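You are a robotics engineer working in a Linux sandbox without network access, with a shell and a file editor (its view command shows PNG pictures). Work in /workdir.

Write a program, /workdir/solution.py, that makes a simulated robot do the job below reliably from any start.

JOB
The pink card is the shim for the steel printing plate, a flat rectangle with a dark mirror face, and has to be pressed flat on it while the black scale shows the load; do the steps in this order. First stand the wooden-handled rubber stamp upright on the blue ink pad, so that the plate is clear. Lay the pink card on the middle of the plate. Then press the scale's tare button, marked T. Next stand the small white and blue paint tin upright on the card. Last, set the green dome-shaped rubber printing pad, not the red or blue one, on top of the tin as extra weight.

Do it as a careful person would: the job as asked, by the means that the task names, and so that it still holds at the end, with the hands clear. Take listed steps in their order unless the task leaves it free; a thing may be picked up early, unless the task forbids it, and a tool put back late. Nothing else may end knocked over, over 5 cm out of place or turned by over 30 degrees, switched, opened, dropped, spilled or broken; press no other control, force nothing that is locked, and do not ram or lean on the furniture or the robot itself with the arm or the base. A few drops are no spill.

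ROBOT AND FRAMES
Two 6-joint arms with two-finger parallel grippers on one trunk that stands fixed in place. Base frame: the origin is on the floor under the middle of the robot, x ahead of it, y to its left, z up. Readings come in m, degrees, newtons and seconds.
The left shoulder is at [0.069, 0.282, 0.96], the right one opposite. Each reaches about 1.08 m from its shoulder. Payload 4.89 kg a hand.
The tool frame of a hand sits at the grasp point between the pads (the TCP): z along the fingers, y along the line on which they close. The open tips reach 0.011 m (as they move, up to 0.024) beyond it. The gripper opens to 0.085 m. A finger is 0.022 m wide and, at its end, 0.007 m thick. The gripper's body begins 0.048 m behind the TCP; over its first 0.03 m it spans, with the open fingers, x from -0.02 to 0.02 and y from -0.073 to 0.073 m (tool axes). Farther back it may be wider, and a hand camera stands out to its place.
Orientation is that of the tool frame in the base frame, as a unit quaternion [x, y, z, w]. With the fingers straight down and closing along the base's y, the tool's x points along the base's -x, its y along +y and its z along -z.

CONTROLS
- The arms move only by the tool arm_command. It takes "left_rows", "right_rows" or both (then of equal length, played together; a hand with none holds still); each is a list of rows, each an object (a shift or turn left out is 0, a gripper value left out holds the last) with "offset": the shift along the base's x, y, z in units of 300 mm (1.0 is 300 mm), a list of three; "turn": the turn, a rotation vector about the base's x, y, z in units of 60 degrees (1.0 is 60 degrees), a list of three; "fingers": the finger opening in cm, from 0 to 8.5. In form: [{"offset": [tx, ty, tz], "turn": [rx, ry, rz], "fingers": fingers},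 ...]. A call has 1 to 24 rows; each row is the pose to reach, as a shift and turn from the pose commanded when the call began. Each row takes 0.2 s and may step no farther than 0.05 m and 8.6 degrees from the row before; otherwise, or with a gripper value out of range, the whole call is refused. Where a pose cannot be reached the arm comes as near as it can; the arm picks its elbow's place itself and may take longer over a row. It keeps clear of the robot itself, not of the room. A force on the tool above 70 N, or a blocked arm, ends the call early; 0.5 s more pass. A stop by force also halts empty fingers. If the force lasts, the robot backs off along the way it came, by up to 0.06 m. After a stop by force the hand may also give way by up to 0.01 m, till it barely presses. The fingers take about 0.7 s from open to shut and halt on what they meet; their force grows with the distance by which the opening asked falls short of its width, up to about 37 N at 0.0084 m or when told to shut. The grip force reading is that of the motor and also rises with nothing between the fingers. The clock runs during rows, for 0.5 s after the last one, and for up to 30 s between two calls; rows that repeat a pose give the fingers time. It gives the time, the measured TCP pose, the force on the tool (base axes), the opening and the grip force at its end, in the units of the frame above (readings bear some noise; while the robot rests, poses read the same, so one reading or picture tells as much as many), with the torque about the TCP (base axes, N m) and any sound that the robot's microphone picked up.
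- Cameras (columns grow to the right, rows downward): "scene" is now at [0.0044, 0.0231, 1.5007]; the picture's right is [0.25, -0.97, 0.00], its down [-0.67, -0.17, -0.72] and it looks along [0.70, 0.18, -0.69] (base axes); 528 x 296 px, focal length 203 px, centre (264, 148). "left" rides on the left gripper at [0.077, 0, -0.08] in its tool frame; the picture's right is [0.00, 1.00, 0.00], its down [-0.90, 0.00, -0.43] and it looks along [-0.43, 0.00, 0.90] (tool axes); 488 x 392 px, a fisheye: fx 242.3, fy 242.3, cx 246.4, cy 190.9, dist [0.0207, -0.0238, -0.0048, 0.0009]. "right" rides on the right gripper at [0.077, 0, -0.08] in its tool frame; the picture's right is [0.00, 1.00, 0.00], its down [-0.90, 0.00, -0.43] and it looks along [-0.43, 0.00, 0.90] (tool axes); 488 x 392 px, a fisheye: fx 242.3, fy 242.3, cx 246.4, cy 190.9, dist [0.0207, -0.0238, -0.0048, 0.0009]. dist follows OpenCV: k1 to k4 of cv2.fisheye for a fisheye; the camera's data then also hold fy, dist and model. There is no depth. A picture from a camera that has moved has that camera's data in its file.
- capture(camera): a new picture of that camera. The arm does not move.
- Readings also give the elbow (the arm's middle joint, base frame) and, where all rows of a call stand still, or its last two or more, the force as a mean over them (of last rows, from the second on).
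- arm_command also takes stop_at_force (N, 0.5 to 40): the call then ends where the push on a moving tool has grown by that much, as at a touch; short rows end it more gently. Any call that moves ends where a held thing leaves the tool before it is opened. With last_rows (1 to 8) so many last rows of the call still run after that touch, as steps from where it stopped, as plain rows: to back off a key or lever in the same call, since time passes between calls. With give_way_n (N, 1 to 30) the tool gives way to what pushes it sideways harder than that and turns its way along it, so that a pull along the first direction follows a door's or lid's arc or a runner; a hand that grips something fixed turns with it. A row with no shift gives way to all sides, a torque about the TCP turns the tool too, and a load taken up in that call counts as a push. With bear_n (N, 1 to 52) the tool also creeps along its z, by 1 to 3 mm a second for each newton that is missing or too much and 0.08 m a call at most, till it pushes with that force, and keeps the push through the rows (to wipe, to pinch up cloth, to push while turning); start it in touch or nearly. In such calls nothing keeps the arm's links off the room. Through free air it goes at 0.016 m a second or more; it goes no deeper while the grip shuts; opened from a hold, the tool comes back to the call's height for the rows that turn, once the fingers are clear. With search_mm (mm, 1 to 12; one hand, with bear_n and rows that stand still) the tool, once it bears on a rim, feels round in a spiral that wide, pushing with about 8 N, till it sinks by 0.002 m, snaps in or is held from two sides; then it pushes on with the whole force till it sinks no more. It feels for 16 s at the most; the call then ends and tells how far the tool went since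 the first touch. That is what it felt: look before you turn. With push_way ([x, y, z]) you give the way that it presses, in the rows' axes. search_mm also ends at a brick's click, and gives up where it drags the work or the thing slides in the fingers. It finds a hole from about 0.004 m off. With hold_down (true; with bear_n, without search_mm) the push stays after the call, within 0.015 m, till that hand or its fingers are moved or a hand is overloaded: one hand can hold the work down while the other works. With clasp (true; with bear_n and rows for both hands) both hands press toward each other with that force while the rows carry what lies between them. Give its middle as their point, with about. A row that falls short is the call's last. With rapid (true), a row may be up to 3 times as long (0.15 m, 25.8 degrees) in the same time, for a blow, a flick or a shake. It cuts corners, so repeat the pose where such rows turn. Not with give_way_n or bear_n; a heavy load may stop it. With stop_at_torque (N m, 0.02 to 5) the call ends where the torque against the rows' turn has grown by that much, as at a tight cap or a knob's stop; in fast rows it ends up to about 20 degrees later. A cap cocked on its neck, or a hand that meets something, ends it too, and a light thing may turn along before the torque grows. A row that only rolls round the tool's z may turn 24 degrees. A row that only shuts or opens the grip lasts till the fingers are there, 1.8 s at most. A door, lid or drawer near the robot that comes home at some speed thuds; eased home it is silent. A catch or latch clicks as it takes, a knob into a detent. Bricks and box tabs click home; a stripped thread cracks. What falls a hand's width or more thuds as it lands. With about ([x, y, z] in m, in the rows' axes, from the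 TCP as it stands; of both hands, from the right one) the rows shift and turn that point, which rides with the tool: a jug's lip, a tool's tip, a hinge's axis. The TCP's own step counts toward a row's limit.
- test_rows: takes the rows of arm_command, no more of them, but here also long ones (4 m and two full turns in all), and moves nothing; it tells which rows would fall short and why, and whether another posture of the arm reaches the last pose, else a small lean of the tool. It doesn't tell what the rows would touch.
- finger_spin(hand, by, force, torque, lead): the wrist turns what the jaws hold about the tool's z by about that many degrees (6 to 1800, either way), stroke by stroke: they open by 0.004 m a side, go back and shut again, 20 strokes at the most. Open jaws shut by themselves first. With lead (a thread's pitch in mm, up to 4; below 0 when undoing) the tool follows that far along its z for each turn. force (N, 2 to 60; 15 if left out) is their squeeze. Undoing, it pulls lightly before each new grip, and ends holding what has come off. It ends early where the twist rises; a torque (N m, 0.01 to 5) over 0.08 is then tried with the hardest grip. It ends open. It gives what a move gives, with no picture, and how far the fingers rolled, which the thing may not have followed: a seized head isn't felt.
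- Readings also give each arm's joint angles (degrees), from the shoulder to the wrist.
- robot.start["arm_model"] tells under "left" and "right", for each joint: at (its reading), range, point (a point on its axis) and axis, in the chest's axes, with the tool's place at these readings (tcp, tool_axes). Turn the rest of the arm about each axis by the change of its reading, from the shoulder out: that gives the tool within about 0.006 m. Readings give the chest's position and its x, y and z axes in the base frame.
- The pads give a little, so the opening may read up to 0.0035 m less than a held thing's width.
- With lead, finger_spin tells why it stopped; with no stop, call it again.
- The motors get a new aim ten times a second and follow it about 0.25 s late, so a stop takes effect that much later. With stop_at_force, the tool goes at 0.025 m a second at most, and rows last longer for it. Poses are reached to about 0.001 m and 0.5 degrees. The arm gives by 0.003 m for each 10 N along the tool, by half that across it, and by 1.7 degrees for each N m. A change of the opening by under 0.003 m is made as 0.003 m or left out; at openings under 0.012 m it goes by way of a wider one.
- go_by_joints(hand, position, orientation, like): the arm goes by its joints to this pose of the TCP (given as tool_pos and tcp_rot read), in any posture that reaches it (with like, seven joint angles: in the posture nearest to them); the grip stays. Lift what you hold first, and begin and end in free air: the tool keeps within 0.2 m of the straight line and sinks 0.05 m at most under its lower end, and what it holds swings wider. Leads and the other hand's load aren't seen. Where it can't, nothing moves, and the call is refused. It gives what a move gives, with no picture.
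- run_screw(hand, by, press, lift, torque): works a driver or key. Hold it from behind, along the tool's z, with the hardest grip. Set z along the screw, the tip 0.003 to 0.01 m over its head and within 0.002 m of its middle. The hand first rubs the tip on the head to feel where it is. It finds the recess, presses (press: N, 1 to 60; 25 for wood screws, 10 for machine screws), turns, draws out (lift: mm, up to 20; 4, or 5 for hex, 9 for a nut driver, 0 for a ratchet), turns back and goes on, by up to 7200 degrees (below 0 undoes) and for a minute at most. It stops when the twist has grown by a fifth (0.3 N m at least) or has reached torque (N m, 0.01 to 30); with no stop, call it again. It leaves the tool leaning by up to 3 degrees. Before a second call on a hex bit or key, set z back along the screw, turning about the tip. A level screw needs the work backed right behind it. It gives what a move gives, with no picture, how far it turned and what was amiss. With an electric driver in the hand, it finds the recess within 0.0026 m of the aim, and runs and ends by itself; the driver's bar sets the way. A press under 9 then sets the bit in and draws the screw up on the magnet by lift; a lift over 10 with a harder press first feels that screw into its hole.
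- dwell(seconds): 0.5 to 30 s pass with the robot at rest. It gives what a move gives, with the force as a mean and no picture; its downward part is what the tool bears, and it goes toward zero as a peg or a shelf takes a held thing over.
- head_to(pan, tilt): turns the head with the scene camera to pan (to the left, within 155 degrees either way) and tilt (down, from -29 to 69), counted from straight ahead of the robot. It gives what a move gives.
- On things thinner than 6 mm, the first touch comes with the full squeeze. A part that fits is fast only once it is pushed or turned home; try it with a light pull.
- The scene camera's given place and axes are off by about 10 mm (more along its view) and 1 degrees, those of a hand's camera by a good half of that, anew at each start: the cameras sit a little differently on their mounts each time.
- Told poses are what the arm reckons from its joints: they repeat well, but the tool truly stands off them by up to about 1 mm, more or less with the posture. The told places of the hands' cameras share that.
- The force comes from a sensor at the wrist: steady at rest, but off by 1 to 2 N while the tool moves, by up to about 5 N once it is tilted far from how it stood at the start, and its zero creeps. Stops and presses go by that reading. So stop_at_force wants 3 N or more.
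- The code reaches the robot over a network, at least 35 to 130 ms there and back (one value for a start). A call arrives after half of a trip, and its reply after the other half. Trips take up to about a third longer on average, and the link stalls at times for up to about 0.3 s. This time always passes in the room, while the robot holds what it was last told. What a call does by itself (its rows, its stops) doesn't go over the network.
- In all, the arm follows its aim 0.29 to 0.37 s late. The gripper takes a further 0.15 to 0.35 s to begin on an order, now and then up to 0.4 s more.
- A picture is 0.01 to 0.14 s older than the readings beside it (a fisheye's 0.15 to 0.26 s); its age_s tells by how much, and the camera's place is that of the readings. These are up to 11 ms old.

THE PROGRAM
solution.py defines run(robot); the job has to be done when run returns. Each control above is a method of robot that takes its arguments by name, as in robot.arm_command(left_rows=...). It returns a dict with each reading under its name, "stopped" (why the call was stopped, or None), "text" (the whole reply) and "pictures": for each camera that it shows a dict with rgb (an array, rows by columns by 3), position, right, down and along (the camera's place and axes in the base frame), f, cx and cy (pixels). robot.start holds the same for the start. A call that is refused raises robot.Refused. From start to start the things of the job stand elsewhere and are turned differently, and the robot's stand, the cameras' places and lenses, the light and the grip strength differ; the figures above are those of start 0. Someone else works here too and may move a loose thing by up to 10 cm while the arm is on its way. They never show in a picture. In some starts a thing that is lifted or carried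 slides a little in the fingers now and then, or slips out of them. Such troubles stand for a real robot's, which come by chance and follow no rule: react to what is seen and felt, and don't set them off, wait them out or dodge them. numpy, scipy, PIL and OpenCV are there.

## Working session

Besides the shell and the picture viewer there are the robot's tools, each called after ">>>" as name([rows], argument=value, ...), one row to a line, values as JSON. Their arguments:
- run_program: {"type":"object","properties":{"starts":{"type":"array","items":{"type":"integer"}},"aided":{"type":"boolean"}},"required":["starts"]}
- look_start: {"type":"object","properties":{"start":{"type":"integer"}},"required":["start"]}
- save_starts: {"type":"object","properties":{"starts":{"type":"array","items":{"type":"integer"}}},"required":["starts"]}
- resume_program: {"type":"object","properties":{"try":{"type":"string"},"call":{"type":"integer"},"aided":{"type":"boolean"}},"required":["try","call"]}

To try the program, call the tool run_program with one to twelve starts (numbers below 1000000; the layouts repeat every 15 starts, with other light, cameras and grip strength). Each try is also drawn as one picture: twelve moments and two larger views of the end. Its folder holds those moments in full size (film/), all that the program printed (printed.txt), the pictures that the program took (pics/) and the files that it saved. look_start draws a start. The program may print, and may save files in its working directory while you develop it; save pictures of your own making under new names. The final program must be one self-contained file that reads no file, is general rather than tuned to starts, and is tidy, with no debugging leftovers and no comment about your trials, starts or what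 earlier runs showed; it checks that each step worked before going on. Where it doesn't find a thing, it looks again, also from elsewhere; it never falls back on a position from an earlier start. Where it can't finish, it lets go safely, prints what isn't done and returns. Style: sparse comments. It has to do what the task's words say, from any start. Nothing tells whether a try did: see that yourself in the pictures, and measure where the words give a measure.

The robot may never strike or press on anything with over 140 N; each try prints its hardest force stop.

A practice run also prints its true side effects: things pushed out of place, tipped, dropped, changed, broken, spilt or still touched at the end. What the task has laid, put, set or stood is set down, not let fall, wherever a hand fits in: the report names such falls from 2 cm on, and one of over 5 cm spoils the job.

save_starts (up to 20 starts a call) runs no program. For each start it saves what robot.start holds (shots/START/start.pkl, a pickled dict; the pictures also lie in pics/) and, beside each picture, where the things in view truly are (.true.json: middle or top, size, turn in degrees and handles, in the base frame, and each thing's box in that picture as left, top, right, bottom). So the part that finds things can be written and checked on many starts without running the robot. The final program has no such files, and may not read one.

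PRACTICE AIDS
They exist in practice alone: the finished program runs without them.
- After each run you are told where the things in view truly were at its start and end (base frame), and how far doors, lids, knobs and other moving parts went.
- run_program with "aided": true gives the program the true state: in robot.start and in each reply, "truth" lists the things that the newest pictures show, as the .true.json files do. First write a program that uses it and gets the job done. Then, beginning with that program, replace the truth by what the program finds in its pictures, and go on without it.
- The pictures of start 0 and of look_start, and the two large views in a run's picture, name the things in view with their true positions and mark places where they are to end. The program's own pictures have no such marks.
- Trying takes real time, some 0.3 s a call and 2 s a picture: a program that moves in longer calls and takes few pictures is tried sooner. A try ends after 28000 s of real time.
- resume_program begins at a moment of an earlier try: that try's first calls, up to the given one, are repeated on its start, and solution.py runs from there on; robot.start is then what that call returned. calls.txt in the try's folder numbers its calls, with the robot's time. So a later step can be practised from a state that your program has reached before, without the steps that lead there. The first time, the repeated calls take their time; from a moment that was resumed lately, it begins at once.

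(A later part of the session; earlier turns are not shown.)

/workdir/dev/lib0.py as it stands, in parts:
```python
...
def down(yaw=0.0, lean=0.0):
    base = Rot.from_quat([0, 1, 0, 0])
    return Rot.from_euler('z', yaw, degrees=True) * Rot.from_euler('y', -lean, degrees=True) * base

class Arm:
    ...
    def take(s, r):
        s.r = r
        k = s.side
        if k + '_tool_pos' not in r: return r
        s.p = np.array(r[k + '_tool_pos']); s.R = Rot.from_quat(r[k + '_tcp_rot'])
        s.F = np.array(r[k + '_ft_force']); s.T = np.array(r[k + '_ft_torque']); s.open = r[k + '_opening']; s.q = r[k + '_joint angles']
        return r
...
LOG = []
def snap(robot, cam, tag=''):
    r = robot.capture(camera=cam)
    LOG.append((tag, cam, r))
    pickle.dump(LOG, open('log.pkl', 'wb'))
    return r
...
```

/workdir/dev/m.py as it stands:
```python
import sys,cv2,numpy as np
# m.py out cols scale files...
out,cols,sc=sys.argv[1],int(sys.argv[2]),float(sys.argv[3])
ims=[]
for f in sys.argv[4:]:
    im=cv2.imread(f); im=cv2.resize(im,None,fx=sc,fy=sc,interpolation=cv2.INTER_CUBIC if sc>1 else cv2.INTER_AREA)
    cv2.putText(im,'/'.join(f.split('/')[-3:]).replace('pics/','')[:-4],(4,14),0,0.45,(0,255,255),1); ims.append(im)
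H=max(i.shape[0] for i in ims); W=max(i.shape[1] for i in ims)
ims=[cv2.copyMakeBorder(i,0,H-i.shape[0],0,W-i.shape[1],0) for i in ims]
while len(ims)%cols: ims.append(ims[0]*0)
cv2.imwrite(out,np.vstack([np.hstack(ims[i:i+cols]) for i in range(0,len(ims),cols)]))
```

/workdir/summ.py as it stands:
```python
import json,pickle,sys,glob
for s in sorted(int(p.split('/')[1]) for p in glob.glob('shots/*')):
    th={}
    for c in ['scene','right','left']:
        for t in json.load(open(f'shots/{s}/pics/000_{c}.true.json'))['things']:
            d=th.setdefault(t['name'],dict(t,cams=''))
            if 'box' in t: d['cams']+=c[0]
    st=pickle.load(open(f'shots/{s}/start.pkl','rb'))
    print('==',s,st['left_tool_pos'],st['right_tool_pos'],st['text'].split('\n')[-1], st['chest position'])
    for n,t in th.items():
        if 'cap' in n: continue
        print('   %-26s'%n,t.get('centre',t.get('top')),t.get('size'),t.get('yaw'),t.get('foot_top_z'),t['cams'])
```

View /workdir/v/b.png

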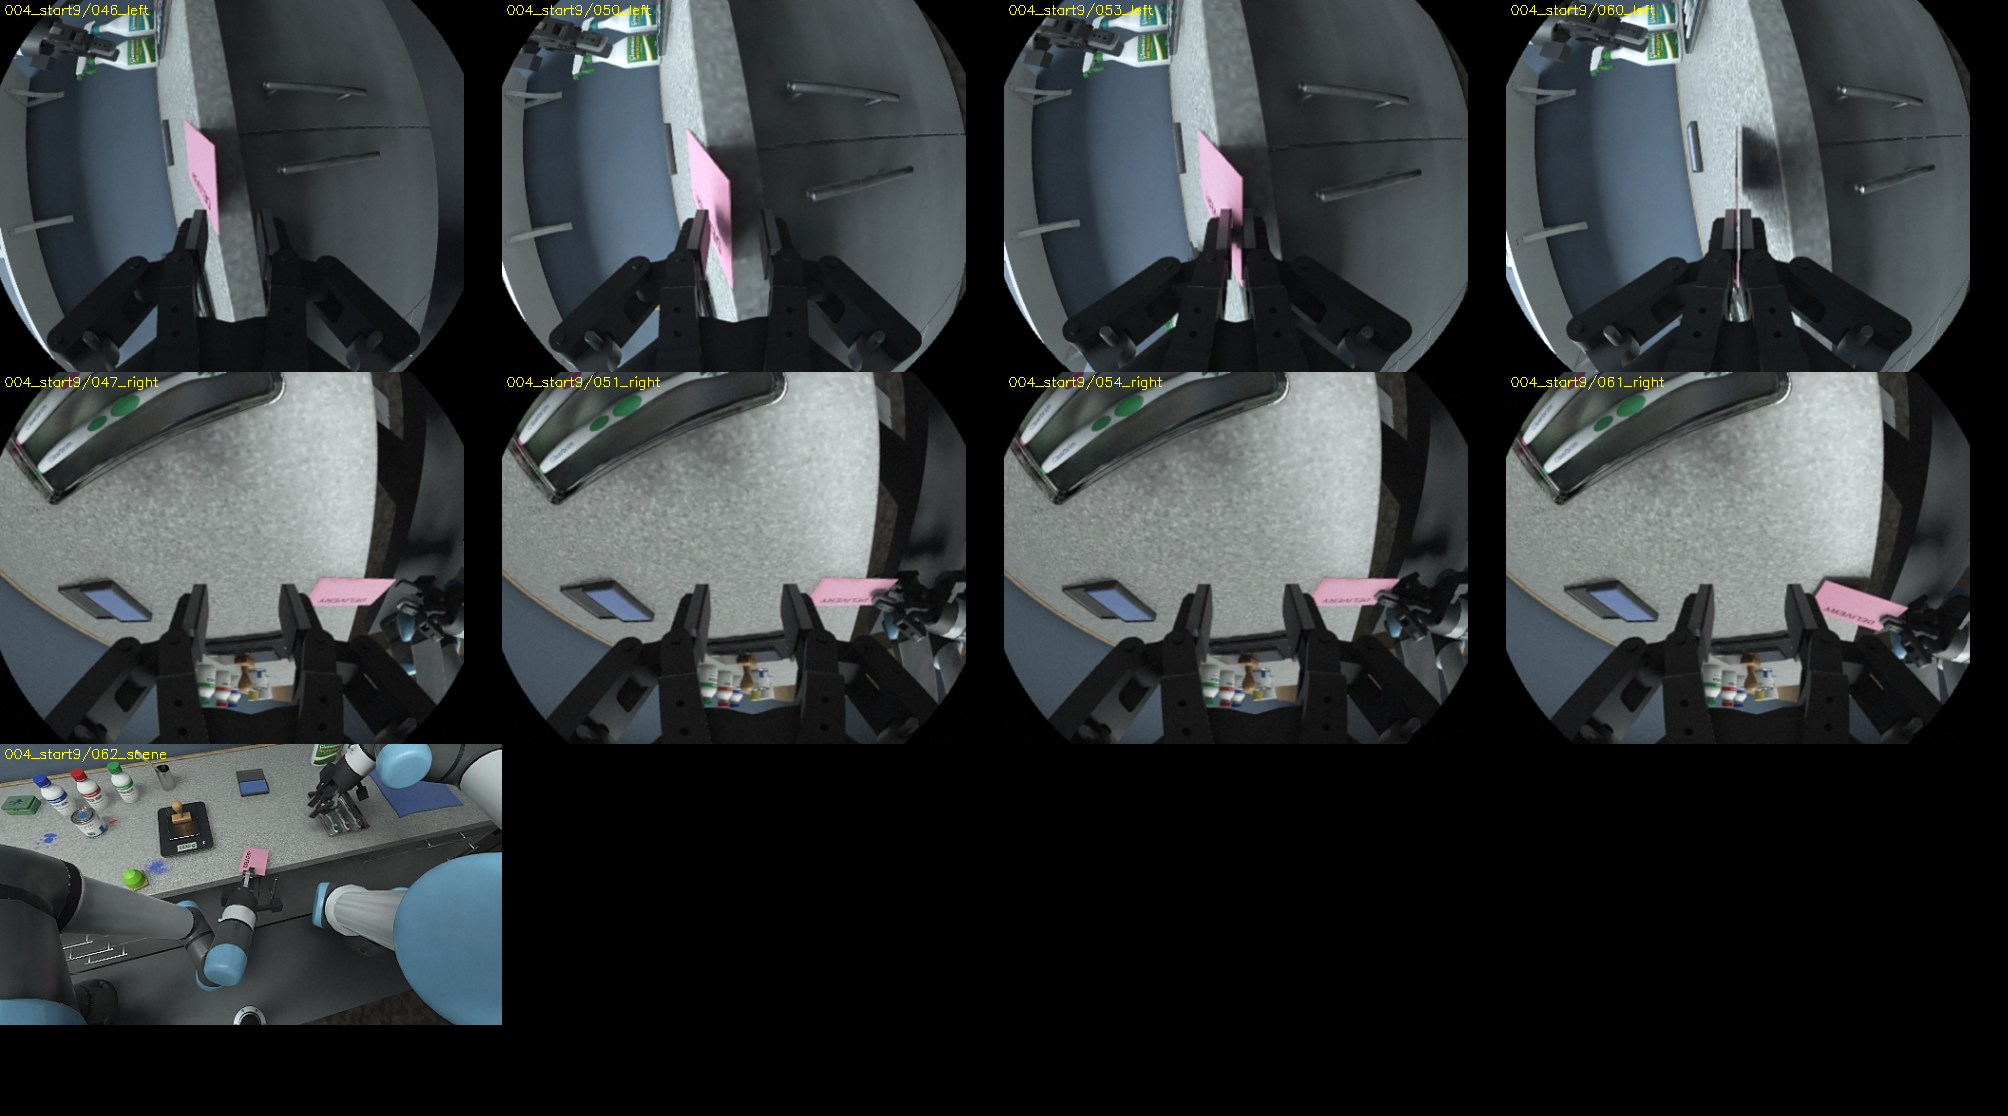

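```bash
cd /workdir; cat > dev/core.py <<'E'
import cv2
import numpy as np
from scipy import ndimage
from scipy.optimize import least_squares
from scipy.spatial import cKDTree
from scipy.spatial.transform import Rotation as Rot

UP = np.array([0.0, 0.0, 1.0])


class Unfinished(Exception):
    """A step cannot be completed."""


def unit(v):
    return v / np.linalg.norm(v, axis=-1, keepdims=True)


def heading(deg):
    return np.array([np.cos(np.radians(deg)), np.sin(np.radians(deg)), 0.0])


def bearing(v):
    return np.degrees(np.arctan2(v[1], v[0]))


def wrap(deg, period=360.0):
    return (deg + period / 2) % period - period / 2


def spin(deg):
    return Rot.from_euler("z", deg, degrees=True)


def at_height(p, z):
    return np.array([p[0], p[1], z])


def pointing_down(yaw=0.0, lean=0.0):
    """Fingers down, closing across the heading `yaw` and leaning towards it."""
    return spin(yaw) * Rot.from_euler("y", 180.0 - lean, degrees=True)


def pointing_ahead(yaw, dip):
    """Fingers one above the other, along the heading `yaw` and dipping below it."""
    return pointing_down(yaw, 90.0 - dip) * spin(-90.0)


def between(start, end, step=0.04, turn=8.0):
    """Evenly spaced poses after `start`, up to and including `end`."""
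    shift, twist = end[0] - start[0], (end[1] * start[1].inv()).as_rotvec()
    n = int(np.ceil(max(1e-6, np.linalg.norm(shift) / step, np.degrees(np.linalg.norm(twist)) / turn)))
    return [(start[0] + shift * i / n, Rot.from_rotvec(twist * i / n) * start[1]) for i in range(1, n + 1)]


def tip_reach(opening):
    """How far the fingertips lie beyond the TCP."""
    return float(np.interp(opening, [0.02, 0.04, 0.06, 0.074, 0.085], [0.0242, 0.0226, 0.019, 0.015, 0.011]))
E
cat > dev/e4.py <<'E'
def both(robot, L, R, lp, rp):
    n = max(len(between((L.p, L.R), lp)), len(between((R.p, R.R), rp)))
    kw = {}
    for a, t in ((L, lp), (R, rp)):
        d = np.array(t[0]) - a.p; w = (t[1] * a.R.inv()).as_rotvec(degrees=True)
        kw[a.side + '_rows'] = [dict(offset=list(d * j / n / 0.3), turn=list(w * j / n / 60)) for j in list(range(1, n + 1)) + [n]]
    r = robot.arm_command(**kw); L.take(r); R.take(r)
def run(robot):
    L, R = Arm(robot, 'left'), Arm(robot, 'right')
    LOG.append(('start', None, robot.start))
    for l, r in (((0.50, 0.36, 1.17, 0), (0.50, -0.16, 1.17, 0)), ((0.60, 0.48, 1.16, 70), (0.60, -0.26, 1.16, -70)),
                 ((0.70, 0.36, 1.15, 0), (0.70, -0.16, 1.15, 0)), ((0.62, 0.34, 1.14, -70), (0.62, -0.12, 1.14, 70))):
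        both(robot, L, R, (np.array(l[:3]), down(l[3])), (np.array(r[:3]), down(r[3])))
        snap(robot, 'left'); snap(robot, 'right'); LOG.append(('pose', None, L.r))
    snap(robot, 'scene')
E
cat dev/lib0.py dev/core.py dev/e4.py > solution.py
```

```text
(no output)
```

>>> run_program(starts=[15,17,18,20,21,22,23,26,27,29], aided=true)

```text
start 15: the program ran to its end; ended at 11 s after 13 calls; force stops 0; side effects: none; picture: runs/005_start15/film.png
truly, at the start (base frame, m): rubber stamp middle [0.65, 0.133, 0.977], turned 90.0 degrees; stamp pad top [0.908, -0.267, 0.924], turned 42.0 degrees; delivery card middle [0.683, -0.071, 0.911], turned 162.0 degrees; steel printing plate middle [0.65, 0.133, 0.933], turned 90.0 degrees; ink scale tare button middle [0.542, 0.078, 0.929], slid to -0.0 (shut 0.0, open 0.002); small enamel tin middle [0.55, 0.39, 0.946], turned 72.0 degrees; spare printing pad middle [0.47, 0.274, 0.938], turned -123.0 degrees; ink scale middle [0.628, 0.133, 0.919], turned -90.0 degrees; red ink cap middle [0.828, 0.36, 1.033], turned -82.0 degrees; thinner cap middle [0.838, 0.25, 1.033], turned -96.0 degrees; blue ink cap middle [0.828, 0.47, 1.033], turned -90.0 degrees; red ink bottle middle [0.828, 0.36, 0.974], turned -82.0 degrees; thinner bottle middle [0.838, 0.25, 0.974], turned -96.0 degrees; blue ink bottle middle [0.828, 0.47, 0.974], turned -90.0 degrees
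truly, at the end (base frame, m): rubber stamp middle [0.65, 0.133, 0.977], turned 90.0 degrees; stamp pad top [0.908, -0.267, 0.924], turned 42.0 degrees; delivery card middle [0.683, -0.071, 0.911], turned 162.0 degrees; steel printing plate middle [0.65, 0.133, 0.933], turned 90.0 degrees; small enamel tin middle [0.55, 0.39, 0.946], turned 72.0 degrees; spare printing pad middle [0.47, 0.274, 0.938], turned -123.0 degrees; red ink cap middle [0.828, 0.36, 1.033], turned -82.0 degrees; thinner cap middle [0.838, 0.25, 1.033], turned -96.0 degrees; blue ink cap middle [0.828, 0.47, 1.033], turned -90.0 degrees; red ink bottle middle [0.828, 0.36, 0.974], turned -82.0 degrees; thinner bottle middle [0.838, 0.25, 0.974], turned -96.0 degrees; ink scale middle [0.628, 0.133, 0.919], turned -90.0 degrees; blue ink bottle middle [0.828, 0.47, 0.974], turned -90.0 degrees; printed green-grip toothbrush middle [0.578, -0.367, 0.923], turned 178.0 degrees; stirring stick middle [0.868, 0.13, 0.988], turned 90.0 degrees; printed pink-grip toothbrush middle [0.578, -0.407, 0.923], turned 180.0 degrees
truly, parts that move: ink scale tare button slides from 0 (shut) to 2 (open) mm: -0 at the start, -0 to -0 on the way, -0 at the end; solvent spray trigger turns from 0 (shut) to 20 (open) degrees: -0 at the start, -0 to -0 on the way, -0 at the end

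start 17: the program ran to its end; ended at 12 s after 13 calls; force stops 0; side effects: none; picture: runs/005_start17/film.png
truly, at the start (base frame, m): rubber stamp middle [0.6, 0.231, 0.977], turned 90.0 degrees; stamp pad top [0.588, 0.047, 0.924], turned 98.0 degrees; delivery card middle [0.458, -0.116, 0.911], turned -102.0 degrees; steel printing plate middle [0.6, 0.231, 0.933], turned 90.0 degrees; ink scale tare button middle [0.492, 0.176, 0.929], slid to -0.0 (shut 0.0, open 0.002); small enamel tin middle [0.5, 0.492, 0.946], turned -39.0 degrees; spare printing pad middle [0.613, 0.638, 0.938], turned -144.0 degrees; blue ink cap middle [0.778, 0.52, 1.033], turned -90.0 degrees; blue ink bottle middle [0.778, 0.52, 0.974], turned -90.0 degrees; red ink cap middle [0.778, 0.41, 1.033], turned -82.0 degrees; red ink bottle middle [0.778, 0.41, 0.974], turned -82.0 degrees; ink pad middle [0.552, 0.042, 0.918], turned 98.0 degrees; white mixing cup middle [0.72, 0.83, 0.95], turned 90.0 degrees; spent sponge middle [0.828, 0.68, 0.926]; top ink bench drawer middle [0.605, 0.671, 0.778], slid to 0.0 (shut 0.0, open 0.475); thinner cap middle [0.788, 0.3, 1.033], turned -96.0 degrees
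truly, at the end (base frame, m): rubber stamp middle [0.6, 0.231, 0.977], turned 90.0 degrees; stamp pad top [0.588, 0.047, 0.924], turned 98.0 degrees; delivery card middle [0.458, -0.116, 0.911], turned -102.0 degrees; steel printing plate middle [0.6, 0.231, 0.933], turned 90.0 degrees; ink scale tare button middle [0.492, 0.176, 0.929], slid to -0.0 (shut 0.0, open 0.002); small enamel tin middle [0.5, 0.492, 0.946], turned -39.0 degrees; spare printing pad middle [0.613, 0.638, 0.938], turned -144.0 degrees; thinner cap middle [0.788, 0.3, 1.033], turned -96.0 degrees; red ink cap middle [0.778, 0.41, 1.033], turned -82.0 degrees; thinner bottle middle [0.788, 0.3, 0.974], turned -96.0 degrees; ink scale middle [0.578, 0.231, 0.919], turned -90.0 degrees; red ink bottle middle [0.778, 0.41, 0.974], turned -82.0 degrees; blue ink cap middle [0.778, 0.52, 1.033], turned -90.0 degrees; printed green-grip toothbrush middle [0.528, -0.269, 0.923], turned 178.0 degrees; stirring stick middle [0.818, 0.18, 0.988], turned 90.0 degrees; ink pad middle [0.552, 0.042, 0.918], turned 98.0 degrees
truly, parts that move: ink scale tare button slides from 0 (shut) to 2 (open) mm: -0 at the start, -0 to -0 on the way, -0 at the end; top ink bench drawer slides from 0 (shut) to 475 (open) mm: 0 at the start, 0 to 0 on the way, 0 at the end; solvent spray trigger turns from 0 (shut) to 20 (open) degrees: -0 at the start, -0 to -0 on the way, -0 at the end

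start 18: the program ran to its end; ended at 11 s after 13 calls; force stops 0; side effects: none; picture: runs/005_start18/film.png
truly, at the start (base frame, m): rubber stamp middle [0.6, 0.164, 0.977], turned 90.0 degrees; stamp pad top [0.792, -0.276, 0.924], turned 61.0 degrees; delivery card middle [0.407, -0.041, 0.911], turned 100.0 degrees; steel printing plate middle [0.6, 0.164, 0.933], turned 90.0 degrees; ink scale tare button middle [0.492, 0.109, 0.929], slid to -0.0 (shut 0.0, open 0.002); small enamel tin middle [0.678, 0.408, 0.946], turned -126.0 degrees; spare printing pad middle [0.385, 0.397, 0.938], turned 7.0 degrees; blue ink cap middle [0.778, 0.47, 1.033], turned -90.0 degrees; red ink cap middle [0.778, 0.36, 1.033], turned -82.0 degrees; blue ink bottle middle [0.778, 0.47, 0.974], turned -90.0 degrees; red ink bottle middle [0.778, 0.36, 0.974], turned -82.0 degrees; thinner cap middle [0.788, 0.25, 1.033], turned -96.0 degrees; ink scale middle [0.578, 0.164, 0.919], turned -90.0 degrees; thinner bottle middle [0.788, 0.25, 0.974], turned -96.0 degrees; spent sponge middle [0.828, 0.63, 0.926]; top ink bench drawer middle [0.605, 0.621, 0.778], slid to 0.0 (shut 0.0, open 0.475)
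truly, at the end (base frame, m): rubber stamp middle [0.6, 0.164, 0.977], turned 90.0 degrees; stamp pad top [0.792, -0.276, 0.924], turned 61.0 degrees; delivery card middle [0.407, -0.041, 0.911], turned 100.0 degrees; steel printing plate middle [0.6, 0.164, 0.933], turned 90.0 degrees; ink scale tare button middle [0.492, 0.109, 0.929], slid to -0.0 (shut 0.0, open 0.002); small enamel tin middle [0.678, 0.408, 0.946], turned -126.0 degrees; spare printing pad middle [0.385, 0.397, 0.938], turned 7.0 degrees; red ink cap middle [0.778, 0.36, 1.033], turned -82.0 degrees; thinner cap middle [0.788, 0.25, 1.033], turned -96.0 degrees; blue ink cap middle [0.778, 0.47, 1.033], turned -90.0 degrees; red ink bottle middle [0.778, 0.36, 0.974], turned -82.0 degrees; thinner bottle middle [0.788, 0.25, 0.974], turned -96.0 degrees; blue ink bottle middle [0.778, 0.47, 0.974], turned -90.0 degrees; ink scale middle [0.578, 0.164, 0.919], turned -90.0 degrees; ink pad middle [0.76, -0.258, 0.918], turned 61.0 degrees; stirring stick middle [0.818, 0.13, 0.988], turned 90.0 degrees
truly, parts that move: ink scale tare button slides from 0 (shut) to 2 (open) mm: -0 at the start, -0 to -0 on the way, -0 at the end; top ink bench drawer slides from 0 (shut) to 475 (open) mm: 0 at the start, 0 to 0 on the way, 0 at the end; solvent spray trigger turns from 0 (shut) to 20 (open) degrees: -0 at the start, -0 to -0 on the way, -0 at the end

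start 20: the program ran to its end; ended at 12 s after 13 calls; force stops 0; side effects: none; picture: runs/005_start20/film.png
truly, at the start (base frame, m): rubber stamp middle [0.6, 0.104, 0.977], turned 90.0 degrees; stamp pad top [0.874, -0.074, 0.924], turned -151.0 degrees; delivery card middle [0.467, -0.105, 0.911], turned 129.0 degrees; steel printing plate middle [0.6, 0.104, 0.933], turned 90.0 degrees; ink scale tare button middle [0.492, 0.049, 0.929], slid to -0.0 (shut 0.0, open 0.002); small enamel tin middle [0.642, 0.465, 0.946], turned -128.0 degrees; spare printing pad middle [0.52, 0.512, 0.938], turned -47.0 degrees; ink scale middle [0.578, 0.104, 0.919], turned -90.0 degrees; red ink cap middle [0.778, 0.31, 1.033], turned -82.0 degrees; blue ink cap middle [0.778, 0.42, 1.033], turned -90.0 degrees; thinner cap middle [0.788, 0.2, 1.033], turned -96.0 degrees; red ink bottle middle [0.778, 0.31, 0.974], turned -82.0 degrees; blue ink bottle middle [0.778, 0.42, 0.974], turned -90.0 degrees
truly, at the end (base frame, m): rubber stamp middle [0.6, 0.104, 0.977], turned 90.0 degrees; stamp pad top [0.874, -0.074, 0.924], turned -151.0 degrees; delivery card middle [0.467, -0.105, 0.911], turned 129.0 degrees; steel printing plate middle [0.6, 0.104, 0.933], turned 90.0 degrees; ink scale tare button middle [0.492, 0.049, 0.929], slid to -0.0 (shut 0.0, open 0.002); small enamel tin middle [0.642, 0.465, 0.946], turned -128.0 degrees; spare printing pad middle [0.52, 0.512, 0.938], turned -47.0 degrees; red ink cap middle [0.778, 0.31, 1.033], turned -82.0 degrees; blue ink cap middle [0.778, 0.42, 1.033], turned -90.0 degrees; red ink bottle middle [0.778, 0.31, 0.974], turned -82.0 degrees; thinner cap middle [0.788, 0.2, 1.033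], turned -96.0 degrees; blue ink bottle middle [0.778, 0.42, 0.974], turned -90.0 degrees; thinner bottle middle [0.788, 0.2, 0.974], turned -96.0 degrees; ink scale middle [0.578, 0.104, 0.919], turned -90.0 degrees; stirring stick middle [0.818, 0.08, 0.988], turned 90.0 degrees; stick pot middle [0.818, 0.06, 0.947], turned 90.0 degrees
truly, parts that move: ink scale tare button slides from 0 (shut) to 2 (open) mm: -0 at the start, -0 to -0 on the way, -0 at the end

start 21: the program ran to its end; ended at 12 s after 13 calls; force stops 0; side effects: none; picture: runs/005_start21/film.png
truly, at the start (base frame, m): rubber stamp middle [0.6, 0.11, 0.977], turned 90.0 degrees; stamp pad top [0.58, -0.062, 0.924], turned -86.0 degrees; delivery card middle [0.412, -0.192, 0.911], turned 17.0 degrees; steel printing plate middle [0.6, 0.11, 0.933], turned 90.0 degrees; ink scale tare button middle [0.492, 0.055, 0.929], slid to -0.0 (shut 0.0, open 0.002); small enamel tin middle [0.621, 0.411, 0.946], turned -75.0 degrees; spare printing pad middle [0.398, 0.514, 0.938], turned 159.0 degrees; red ink cap middle [0.778, 0.36, 1.033], turned -82.0 degrees; blue ink cap middle [0.778, 0.47, 1.033], turned -90.0 degrees; thinner cap middle [0.788, 0.25, 1.033], turned -96.0 degrees; red ink bottle middle [0.778, 0.36, 0.974], turned -82.0 degrees; ink pad middle [0.616, -0.059, 0.918], turned -86.0 degrees; blue ink bottle middle [0.778, 0.47, 0.974], turned -90.0 degrees; ink scale middle [0.578, 0.11, 0.919], turned -90.0 degrees; thinner bottle middle [0.788, 0.25, 0.974], turned -96.0 degrees
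truly, at the end (base frame, m): rubber stamp middle [0.6, 0.11, 0.977], turned 90.0 degrees; stamp pad top [0.58, -0.062, 0.924], turned -86.0 degrees; delivery card middle [0.412, -0.192, 0.911], turned 17.0 degrees; steel printing plate middle [0.6, 0.11, 0.933], turned 90.0 degrees; ink scale tare button middle [0.492, 0.055, 0.929], slid to -0.0 (shut 0.0, open 0.002); small enamel tin middle [0.621, 0.411, 0.946], turned -75.0 degrees; spare printing pad middle [0.398, 0.514, 0.938], turned 159.0 degrees; red ink cap middle [0.778, 0.36, 1.033], turned -82.0 degrees; thinner cap middle [0.788, 0.25, 1.033], turned -96.0 degrees; blue ink cap middle [0.778, 0.47, 1.033], turned -90.0 degrees; ink pad middle [0.616, -0.059, 0.918], turned -86.0 degrees; red ink bottle middle [0.778, 0.36, 0.974], turned -82.0 degrees; thinner bottle middle [0.788, 0.25, 0.974], turned -96.0 degrees; blue ink bottle middle [0.778, 0.47, 0.974], turned -90.0 degrees; stirring stick middle [0.818, 0.13, 0.988], turned 90.0 degrees; ink scale middle [0.578, 0.11, 0.919], turned -90.0 degrees
truly, parts that move: ink scale tare button slides from 0 (shut) to 2 (open) mm: -0 at the start, -0 to -0 on the way, -0 at the end; solvent spray trigger turns from 0 (shut) to 20 (open) degrees: -0 at the start, -0 to -0 on the way, -0 at the end

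start 22: the program ran to its end; ended at 12 s after 13 calls; force stops 0; side effects: none; picture: runs/005_start22/film.png
truly, at the start (base frame, m): rubber stamp middle [0.623, 0.03, 0.977], turned 90.0 degrees; stamp pad top [0.601, -0.193, 0.924], turned -152.0 degrees; delivery card middle [0.365, -0.25, 0.911], turned -85.0 degrees; steel printing plate middle [0.623, 0.03, 0.933], turned 90.0 degrees; ink scale tare button middle [0.515, -0.025, 0.929], slid to -0.0 (shut 0.0, open 0.002); small enamel tin middle [0.602, 0.425, 0.946], turned -11.0 degrees; spare printing pad middle [0.425, 0.155, 0.938], turned 101.0 degrees; ink pad middle [0.618, -0.225, 0.918], turned -152.0 degrees; thinner cap middle [0.738, 0.25, 1.033], turned -96.0 degrees; red ink cap middle [0.728, 0.36, 1.033], turned -82.0 degrees; ink scale middle [0.601, 0.03, 0.919], turned -90.0 degrees; stirring stick middle [0.768, 0.13, 0.988], turned 90.0 degrees; thinner bottle middle [0.738, 0.25, 0.974], turned -96.0 degrees; red ink bottle middle [0.728, 0.36, 0.974], turned -82.0 degrees
truly, at the end (base frame, m): rubber stamp middle [0.623, 0.03, 0.977], turned 90.0 degrees; stamp pad top [0.601, -0.193, 0.924], turned -152.0 degrees; delivery card middle [0.365, -0.25, 0.911], turned -85.0 degrees; steel printing plate middle [0.623, 0.03, 0.933], turned 90.0 degrees; ink scale tare button middle [0.515, -0.025, 0.929], slid to -0.0 (shut 0.0, open 0.002); small enamel tin middle [0.602, 0.425, 0.946], turned -11.0 degrees; spare printing pad middle [0.425, 0.155, 0.938], turned 101.0 degrees; red ink cap middle [0.728, 0.36, 1.033], turned -82.0 degrees; thinner cap middle [0.738, 0.25, 1.033], turned -96.0 degrees; blue ink cap middle [0.728, 0.47, 1.033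], turned -90.0 degrees; red ink bottle middle [0.728, 0.36, 0.974], turned -82.0 degrees; thinner bottle middle [0.738, 0.25, 0.974], turned -96.0 degrees; ink pad middle [0.618, -0.225, 0.918], turned -152.0 degrees; blue ink bottle middle [0.728, 0.47, 0.974], turned -90.0 degrees; ink scale middle [0.601, 0.03, 0.919], turned -90.0 degrees; stirring stick middle [0.768, 0.13, 0.988], turned 90.0 degrees
truly, parts that move: ink scale tare button slides from 0 (shut) to 2 (open) mm: -0 at the start, -0 to -0 on the way, -0 at the end; solvent spray trigger turns from 0 (shut) to 20 (open) degrees: -0 at the start, -0 to -0 on the way, -0 at the end

start 23: the program ran to its end; ended at 12 s after 13 calls; force stops 0; side effects: none; picture: runs/005_start23/film.png
truly, at the start (base frame, m): rubber stamp middle [0.623, 0.03, 0.977], turned 90.0 degrees; stamp pad top [0.799, -0.409, 0.924], turned 17.0 degrees; delivery card middle [0.538, -0.185, 0.911], turned 98.0 degrees; steel printing plate middle [0.623, 0.03, 0.933], turned 90.0 degrees; ink scale tare button middle [0.515, -0.025, 0.929], slid to -0.0 (shut 0.0, open 0.002); small enamel tin middle [0.825, 0.398, 0.946], turned 99.0 degrees; spare printing pad middle [0.546, 0.399, 0.938], turned -25.0 degrees; red ink cap middle [0.728, 0.36, 1.033], turned -82.0 degrees; blue ink cap middle [0.728, 0.47, 1.033], turned -90.0 degrees; thinner cap middle [0.738, 0.25, 1.033], turned -96.0 degrees; red ink bottle middle [0.728, 0.36, 0.974], turned -82.0 degrees; blue ink bottle middle [0.728, 0.47, 0.974], turned -90.0 degrees; thinner bottle middle [0.738, 0.25, 0.974], turned -96.0 degrees; stirring stick middle [0.768, 0.13, 0.988], turned 90.0 degrees; ink scale middle [0.601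, 0.03, 0.919], turned -90.0 degrees; stick pot middle [0.768, 0.11, 0.947], turned 90.0 degrees
truly, at the end (base frame, m): rubber stamp middle [0.623, 0.03, 0.977], turned 90.0 degrees; stamp pad top [0.799, -0.409, 0.924], turned 17.0 degrees; delivery card middle [0.538, -0.185, 0.911], turned 98.0 degrees; steel printing plate middle [0.623, 0.03, 0.933], turned 90.0 degrees; ink scale tare button middle [0.515, -0.025, 0.929], slid to -0.0 (shut 0.0, open 0.002); small enamel tin middle [0.825, 0.398, 0.946], turned 99.0 degrees; spare printing pad middle [0.546, 0.399, 0.938], turned -25.0 degrees; red ink cap middle [0.728, 0.36, 1.033], turned -82.0 degrees; thinner cap middle [0.738, 0.25, 1.033], turned -96.0 degrees; blue ink cap middle [0.728, 0.47, 1.033], turned -90.0 degrees; red ink bottle middle [0.728, 0.36, 0.974], turned -82.0 degrees; thinner bottle middle [0.738, 0.25, 0.974], turned -96.0 degrees; blue ink bottle middle [0.728, 0.47, 0.974], turned -90.0 degrees; ink scale middle [0.601, 0.03, 0.919], turned -90.0 degrees; stirring stick middle [0.768, 0.13, 0.988], turned 90.0 degrees; stick pot middle [0.768, 0.11, 0.947], turned 90.0 degrees
truly, parts that move: ink scale tare button slides from 0 (shut) to 2 (open) mm: -0 at the start, -0 to -0 on the way, -0 at the end; solvent spray trigger turns from 0 (shut) to 20 (open) degrees: -0 at the start, -0 to -0 on the way, -0 at the end

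start 26: the program ran to its end; ended at 12 s after 13 calls; force stops 0; side effects: none; picture: runs/005_start26/film.png
truly, at the start (base frame, m): rubber stamp middle [0.6, 0.129, 0.977], turned 90.0 degrees; stamp pad top [0.759, -0.126, 0.924], turned 66.0 degrees; delivery card middle [0.451, -0.237, 0.911], turned 147.0 degrees; steel printing plate middle [0.6, 0.129, 0.933], turned 90.0 degrees; ink scale tare button middle [0.492, 0.074, 0.929], slid to -0.0 (shut 0.0, open 0.002); small enamel tin middle [0.444, 0.468, 0.946], turned -23.0 degrees; spare printing pad middle [0.538, 0.515, 0.938], turned -172.0 degrees; red ink cap middle [0.778, 0.36, 1.033], turned -82.0 degrees; blue ink cap middle [0.778, 0.47, 1.033], turned -90.0 degrees; thinner cap middle [0.788, 0.25, 1.033], turned -96.0 degrees; ink scale middle [0.578, 0.129, 0.919], turned -90.0 degrees; red ink bottle middle [0.778, 0.36, 0.974], turned -82.0 degrees; blue ink bottle middle [0.778, 0.47, 0.974], turned -90.0 degrees; thinner bottle middle [0.788, 0.25, 0.974], turned -96.0 degrees
truly, at the end (base frame, m): rubber stamp middle [0.6, 0.129, 0.977], turned 90.0 degrees; stamp pad top [0.759, -0.126, 0.924], turned 66.0 degrees; delivery card middle [0.451, -0.237, 0.911], turned 147.0 degrees; steel printing plate middle [0.6, 0.129, 0.933], turned 90.0 degrees; small enamel tin middle [0.444, 0.468, 0.946], turned -23.0 degrees; spare printing pad middle [0.538, 0.515, 0.938], turned -172.0 degrees; red ink cap middle [0.778, 0.36, 1.033], turned -82.0 degrees; thinner cap middle [0.788, 0.25, 1.033], turned -96.0 degrees; blue ink cap middle [0.778, 0.47, 1.033], turned -90.0 degrees; red ink bottle middle [0.778, 0.36, 0.974], turned -82.0 degrees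; ink pad middle [0.726, -0.111, 0.918], turned 66.0 degrees; thinner bottle middle [0.788, 0.25, 0.974], turned -96.0 degrees; blue ink bottle middle [0.778, 0.47, 0.974], turned -90.0 degrees; ink scale middle [0.578, 0.129, 0.919], turned -90.0 degrees; stirring stick middle [0.818, 0.13, 0.988], turned 90.0 degrees; printed green-grip toothbrush middle [0.528, -0.371, 0.923], turned 178.0 degrees
truly, parts that move: ink scale tare button slides from 0 (shut) to 2 (open) mm: -0 at the start, -0 to -0 on the way, -0 at the end; solvent spray trigger turns from 0 (shut) to 20 (open) degrees: -0 at the start, -0 to -0 on the way, -0 at the end

start 27: the program ran to its end; ended at 11 s after 13 calls; force stops 0; side effects: none; picture: runs/005_start27/film.png
truly, at the start (base frame, m): rubber stamp middle [0.55, -0.019, 0.977], turned 90.0 degrees; stamp pad top [0.5, -0.245, 0.924], turned -41.0 degrees; delivery card middle [0.359, -0.316, 0.911], turned -75.0 degrees; steel printing plate middle [0.55, -0.019, 0.933], turned 90.0 degrees; ink scale tare button middle [0.442, -0.074, 0.929], slid to -0.0 (shut 0.0, open 0.002); small enamel tin middle [0.57, 0.234, 0.946], turned -148.0 degrees; spare printing pad middle [0.334, 0.009, 0.938], turned 83.0 degrees; ink pad middle [0.524, -0.218, 0.918], turned -41.0 degrees; ink scale middle [0.528, -0.019, 0.919], turned -90.0 degrees; thinner cap middle [0.738, 0.25, 1.033], turned -96.0 degrees; solvent spray trigger middle [0.758, -0.493, 1.135], turned to -0.0 degrees (shut 0.0, open 20.0); red ink cap middle [0.728, 0.36, 1.033], turned -82.0 degrees; stirring stick middle [0.768, 0.13, 0.988], turned 90.0 degrees; thinner bottle middle [0.738, 0.25, 0.974], turned -96.0 degrees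; printed green-grip toothbrush middle [0.478, -0.519, 0.923], turned 178.0 degrees; red ink bottle middle [0.728, 0.36, 0.974], turned -82.0 degrees
truly, at the end (base frame, m): rubber stamp middle [0.55, -0.019, 0.977], turned 90.0 degrees; stamp pad top [0.5, -0.245, 0.924], turned -41.0 degrees; delivery card middle [0.359, -0.316, 0.911], turned -75.0 degrees; steel printing plate middle [0.55, -0.019, 0.933], turned 90.0 degrees; ink scale tare button middle [0.442, -0.074, 0.929], slid to -0.0 (shut 0.0, open 0.002); small enamel tin middle [0.57, 0.234, 0.946], turned -148.0 degrees; spare printing pad middle [0.334, 0.009, 0.938], turned 83.0 degrees; red ink cap middle [0.728, 0.36, 1.033], turned -82.0 degrees; thinner cap middle [0.738, 0.25, 1.033], turned -96.0 degrees; blue ink cap middle [0.728, 0.47, 1.033], turned -90.0 degrees; red ink bottle middle [0.728, 0.36, 0.974], turned -82.0 degrees; thinner bottle middle [0.738, 0.25, 0.974], turned -96.0 degrees; blue ink bottle middle [0.728, 0.47, 0.974], turned -90.0 degrees; ink scale middle [0.528, -0.019, 0.919], turned -90.0 degrees; ink pad middle [0.524, -0.218, 0.918], turned -41.0 degrees; stirring stick middle [0.768, 0.13, 0.988], turned 90.0 degrees
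truly, parts that move: ink scale tare button slides from 0 (shut) to 2 (open) mm: -0 at the start, -0 to -0 on the way, -0 at the end; solvent spray trigger turns from 0 (shut) to 20 (open) degrees: -0 at the start, -0 to -0 on the way, -0 at the end

start 29: the program ran to its end; ended at 12 s after 13 calls; force stops 0; side effects: none; picture: runs/005_start29/film.png
truly, at the start (base frame, m): rubber stamp middle [0.6, 0.09, 0.977], turned 90.0 degrees; stamp pad top [0.714, -0.278, 0.924], turned -100.0 degrees; delivery card middle [0.549, -0.265, 0.911], turned 179.0 degrees; steel printing plate middle [0.6, 0.09, 0.933], turned 90.0 degrees; ink scale tare button middle [0.492, 0.035, 0.929], slid to -0.0 (shut 0.0, open 0.002); small enamel tin middle [0.672, 0.413, 0.946], turned 99.0 degrees; spare printing pad middle [0.405, 0.088, 0.938], turned 119.0 degrees; printed green-grip toothbrush middle [0.528, -0.41, 0.923], turned 178.0 degrees; ink pad middle [0.75, -0.284, 0.918], turned -100.0 degrees; thinner cap middle [0.788, 0.25, 1.033], turned -96.0 degrees; red ink cap middle [0.778, 0.36, 1.033], turned -82.0 degrees; printed pink-grip toothbrush middle [0.528, -0.45, 0.923], turned 180.0 degrees; ink scale middle [0.578, 0.09, 0.919], turned -90.0 degrees; steel curing tray middle [0.528, -0.45, 0.918], turned 90.0 degrees; printed orange-grip toothbrush middle [0.528, -0.49, 0.923], turned -178.0 degrees; thinner bottle middle [0.788, 0.25, 0.974], turned -96.0 degrees
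truly, at the end (base frame, m): rubber stamp middle [0.6, 0.09, 0.977], turned 90.0 degrees; stamp pad top [0.714, -0.278, 0.924], turned -100.0 degrees; delivery card middle [0.549, -0.265, 0.911], turned 179.0 degrees; steel printing plate middle [0.6, 0.09, 0.933], turned 90.0 degrees; ink scale tare button middle [0.492, 0.035, 0.929], slid to -0.0 (shut 0.0, open 0.002); small enamel tin middle [0.672, 0.413, 0.946], turned 99.0 degrees; spare printing pad middle [0.405, 0.088, 0.938], turned 119.0 degrees; red ink cap middle [0.778, 0.36, 1.033], turned -82.0 degrees; thinner cap middle [0.788, 0.25, 1.033], turned -96.0 degrees; blue ink cap middle [0.778, 0.47, 1.033], turned -90.0 degrees; red ink bottle middle [0.778, 0.36, 0.974], turned -82.0 degrees; thinner bottle middle [0.788, 0.25, 0.974], turned -96.0 degrees; blue ink bottle middle [0.778, 0.47, 0.974], turned -90.0 degrees; ink pad middle [0.75, -0.284, 0.918], turned -100.0 degrees; ink scale middle [0.578, 0.09, 0.919], turned -90.0 degrees; stirring stick middle [0.818, 0.13, 0.988], turned 90.0 degrees
truly, parts that move: ink scale tare button slides from 0 (shut) to 2 (open) mm: -0 at the start, -0 to -0 on the way, -0 at the end; solvent spray trigger turns from 0 (shut) to 20 (open) degrees: -0 at the start, -0 to -0 on the way, -0 at the end
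```

```bash
cd /workdir; ls runs
```

```text
002_start0
003_start9
004_start9
005_start15
005_start17
005_start18
005_start20
005_start21
005_start22
005_start23
005_start26
005_start27
005_start29
```

```bash
cd /workdir
cat > dev/view.py <<'E'


class View:
    """One picture, with its camera's pose corrected by the mount error (shift, turn)."""

    def __init__(self, picture, mount, opening=None):
        self.picture, self.mount, self.opening = picture, mount, opening
        self.rgb = picture["rgb"]
        self.centre = np.array([picture["cx"], picture["cy"]])
        self.angles = np.linspace(0.0, 1.4, 400)
        if picture.get("model") == "fisheye":
            self.radii = self.angles * np.polyval([*picture["dist"][::-1], 1.0], self.angles ** 2)
        else:
            self.radii = np.tan(self.angles)
        self.radii = self.radii * picture["f"]
        self.told_axes = np.array([picture[k] for k in ("right", "down", "along")]).T

    def pose(self):
        turn = Rot.from_rotvec(self.mount[3:6]).as_matrix()
        return self.picture["position"] + self.told_axes @ self.mount[:3], self.told_axes @ turn

    def project(self, points):
        origin, axes = self.pose()
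        local = (np.asarray(points) - origin) @ axes
        side = np.hypot(local[..., 0], local[..., 1]) + 1e-12
        radius = np.interp(np.arctan2(side, local[..., 2]), self.angles, self.radii, right=1e4)
        return self.centre + local[..., :2] * (radius / side)[..., None]

    def rays(self, pixels):
        offset = np.asarray(pixels, float) - self.centre
        radius = np.linalg.norm(offset, axis=-1, keepdims=True) + 1e-9
        angle = np.interp(radius, self.radii, self.angles)
        return np.concatenate([offset / radius * np.sin(angle), np.cos(angle)], -1) @ self.pose()[1].T

    def on_plane(self, pixels, z):
        origin, rays = self.pose()[0], self.rays(pixels)
        return origin + rays * ((z - origin[2]) / np.minimum(rays[..., 2:], -0.05))

    def sample(self, image, points):
        uv = self.project(points).astype(np.float32)
        return cv2.remap(image, uv[..., 0], uv[..., 1], cv2.INTER_LINEAR)
E
cat > dev/t_cal.py <<'E'
import sys,glob,pickle,time
exec(open('dev/core.py').read()+open('dev/view.py').read())
np.set_printoptions(precision=2,suppress=True,linewidth=200)
def grid(x0,x1,y0,y1,z,res):
    X,Y=np.meshgrid(np.arange(x0,x1,res),np.arange(y0,y1,res),indexing='ij'); return np.dstack([X,Y,np.full_like(X,z)])
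def grain(v,G):
    g=np.log(v.rgb.astype(np.float32).mean(2)+8)
    o=v.sample(g,G); ok=cv2.erode((o>np.log(8+50)).astype(np.uint8),np.ones((5,5)))>0
    h=cv2.GaussianBlur(o,(0,0),0.8)-cv2.GaussianBlur(o,(0,0),3.0)
    return np.clip(h,-0.05,0.05),ok
def matches(views,z,res=0.0015,half=16,search=12):
    c=np.mean([v.pose()[0] for v in views],0)
    G=grid(0.25,1.05,c[1]-0.45,c[1]+0.45,z,res); T=[grain(v,G) for v in views]; out=[]
    m=half+search
    for i in range(len(views)):
        for j in range(i):
            a,b=T[i][0],T[j][0]; ok=cv2.erode((T[i][1]&T[j][1]).astype(np.uint8),np.ones((2*half+1,)*2))
            A,B,S=[],[],[]
            for r in range(m,G.shape[0]-m,24):
                for k in range(m,G.shape[1]-m,24):
                    if not ok[r,k]: continue
                    s=cv2.matchTemplate(b[r-m:r+m+1,k-m:k+m+1],a[r-half:r+half+1,k-half:k+half+1],cv2.TM_CCOEFF_NORMED)
                    _,best,_,(u,w)=cv2.minMaxLoc(s)
                    if best<0.4 or min(u,w)==0 or max(u,w)==2*search: continue
                    dw=(s[w+1,u]-s[w-1,u])/(2*(2*best-s[w+1,u]-s[w-1,u])+1e-9); du=(s[w,u+1]-s[w,u-1])/(2*(2*best-s[w,u+1]-s[w,u-1])+1e-9)
                    A.append(G[r,k]); B.append(G[r,k]+np.array([w+dw-search,u+du-search,0])*res); S.append(best)
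            if A: out.append((views[i],views[j],views[i].project(A),views[j].project(B),np.array(S)))
    return out
for d in sorted(glob.glob('runs/005_*')):
    log=pickle.load(open(d+'/log.pkl','rb'))
    for side in('left','right'):
        t0=time.time()
        mount=np.zeros(6); views=[View(r['pictures'][side],mount) for t,c,r in log if c==side]
        r0=views[0].radii.copy(); c0=views[0].centre.copy()
        x=np.zeros(9)
        for it in range(2):
            M=matches(views,0.91,search=12 if it==0 else 4)
            def res(x,lens=0):
                mount[:]=x[:6]
                for v in views: v.radii=r0*(1+x[6]*lens); v.centre=c0+x[7:9]*242*lens
                return np.concatenate([(a.on_plane(p,.91)-b.on_plane(q,.91))[:,:2].ravel()/0.0005 for a,b,p,q,s in M]+[x/0.01])
            x=least_squares(res,x,loss='cauchy',x_scale=0.001).x; e=np.abs(res(x))*0.5
        y=least_squares(res,x,loss='cauchy',x_scale=0.001,args=(1,)).x; e2=np.abs(res(y,1))*0.5
        print(d[9:],side[0],[len(m[4]) for m in M],'ncc %.2f'%np.median(np.concatenate([m[4] for m in M])),x[:3]*1000,np.degrees(x[3:6]),'med %.2f %.2f'%(np.median(e),np.median(e2)),y[6:]*[100,242,242],'%.1fs'%(time.time()-t0))
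E
python3 dev/t_cal.py
```

```text
start15 l [123, 136, 136, 87, 100, 107] ncc 0.91 [-4.72  1.39 -6.28] [-0.07 -0.06  0.75] med 0.21 0.18 [ 0.   -0.66 -0.71] 6.1s
start15 r [115, 113, 113, 108, 87, 111] ncc 0.88 [ 1.46 -2.66 -4.94] [ 0.27 -0.21 -0.  ] med 0.21 0.20 [ 0.02  0.23 -0.63] 4.3s
start17 l [127, 111, 113, 93, 97, 93] ncc 0.84 [  0.29  -2.77 -10.38] [-0.33  0.    0.31] med 0.26 0.25 [-0.29  1.1  -1.16] 6.5s
start17 r [151, 127, 132, 132, 100, 115] ncc 0.85 [-6.41  5.7   5.37] [-0.37 -0.05  0.38] med 0.23 0.23 [ 0.08 -0.05  0.2 ] 5.9s
start18 l [141, 134, 126, 101, 106, 95] ncc 0.87 [-0.2   0.46 -5.51] [-0.36 -0.04 -0.12] med 0.51 0.47 [ 0.45 -0.19 -1.06] 6.0s
start18 r [141, 121, 119, 145, 105, 125] ncc 0.93 [ 7.13 -5.98  5.97] [ 0.5   0.09 -0.69] med 0.17 0.16 [ 0.14  0.3  -0.14] 5.8s
start20 l [135, 114, 119, 116, 110, 99] ncc 0.93 [0.97 1.46 1.87] [0.09 0.42 0.01] med 0.21 0.19 [ 0.18 -0.07 -0.46] 6.3s
start20 r [160, 125, 135, 138, 106, 111] ncc 0.91 [-2.47 -2.09 -5.3 ] [-0.39 -0.39  0.49] med 0.30 0.30 [-0.24  0.   -1.13] 5.0s
start21 l [138, 122, 126, 110, 106, 97] ncc 0.88 [-0.54 -2.72  4.16] [-0.06  0.04 -0.64] med 0.26 0.25 [ 0.18  0.2  -0.3 ] 4.8s
start21 r [162, 128, 133, 146, 119, 120] ncc 0.89 [ 3.67  0.64 -2.68] [ 0.38 -0.08 -0.19] med 0.20 0.19 [ 0.11  0.17 -0.05] 4.1s
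start22 l [140, 122, 119, 116, 100, 92] ncc 0.83 [-0.87 -0.45 -9.88] [ 0.41 -0.42 -0.22] med 0.24 0.23 [ 0.23 -0.01 -0.09] 4.4s
start22 r [150, 106, 115, 130, 83, 99] ncc 0.92 [-0.51  2.03 -4.4 ] [-0.02 -0.04 -0.45] med 0.21 0.20 [ 0.1   0.31 -0.6 ] 5.0s
start23 l [137, 105, 107, 114, 77, 72] ncc 0.93 [3.74 6.14 2.02] [-0.37 -0.18  0.2 ] med 0.21 0.19 [ 0.11  0.54 -0.15] 5.2s
start23 r [171, 117, 119, 147, 101, 101] ncc 0.94 [-1.02 -0.08  1.59] [-0.53 -0.38 -0.08] med 0.24 0.20 [ 0.03  0.53 -0.7 ] 5.1s
start26 l [137, 136, 133, 104, 97, 103] ncc 0.89 [ 4.37 -7.75  3.61] [ 0.62  0.02 -0.66] med 0.19 0.17 [ 0.09  0.6  -0.37] 4.9s
start26 r [144, 111, 125, 128, 94, 110] ncc 0.94 [-6.55  6.43  3.43] [ 0.01 -0.05 -0.76] med 0.23 0.19 [ 0.26  0.22 -0.08] 5.0s
start27 l [150, 132, 123, 123, 95, 98] ncc 0.91 [-4.54 -0.95 -1.17] [-0.37  0.64  0.43] med 0.28 0.25 [ 0.4  -0.65 -0.09] 6.8s
start27 r [142, 126, 127, 120, 93, 118] ncc 0.91 [ 0.44  1.46 -1.25] [-0.5  -0.44 -0.3 ] med 0.21 0.19 [ 0.07  0.1  -0.61] 6.5s
start29 l [142, 120, 124, 94, 90, 90] ncc 0.86 [ 6.51 -3.78  0.91] [-0.14  0.05  0.33] med 0.30 0.27 [ 0.23  0.41 -0.62] 7.1s
start29 r [147, 118, 117, 127, 101, 106] ncc 0.91 [-2.62 -0.5  -1.22] [-0.21  0.06 -0.31] med 0.23 0.21 [ 0.03  0.07 -0.77] 5.8s
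```

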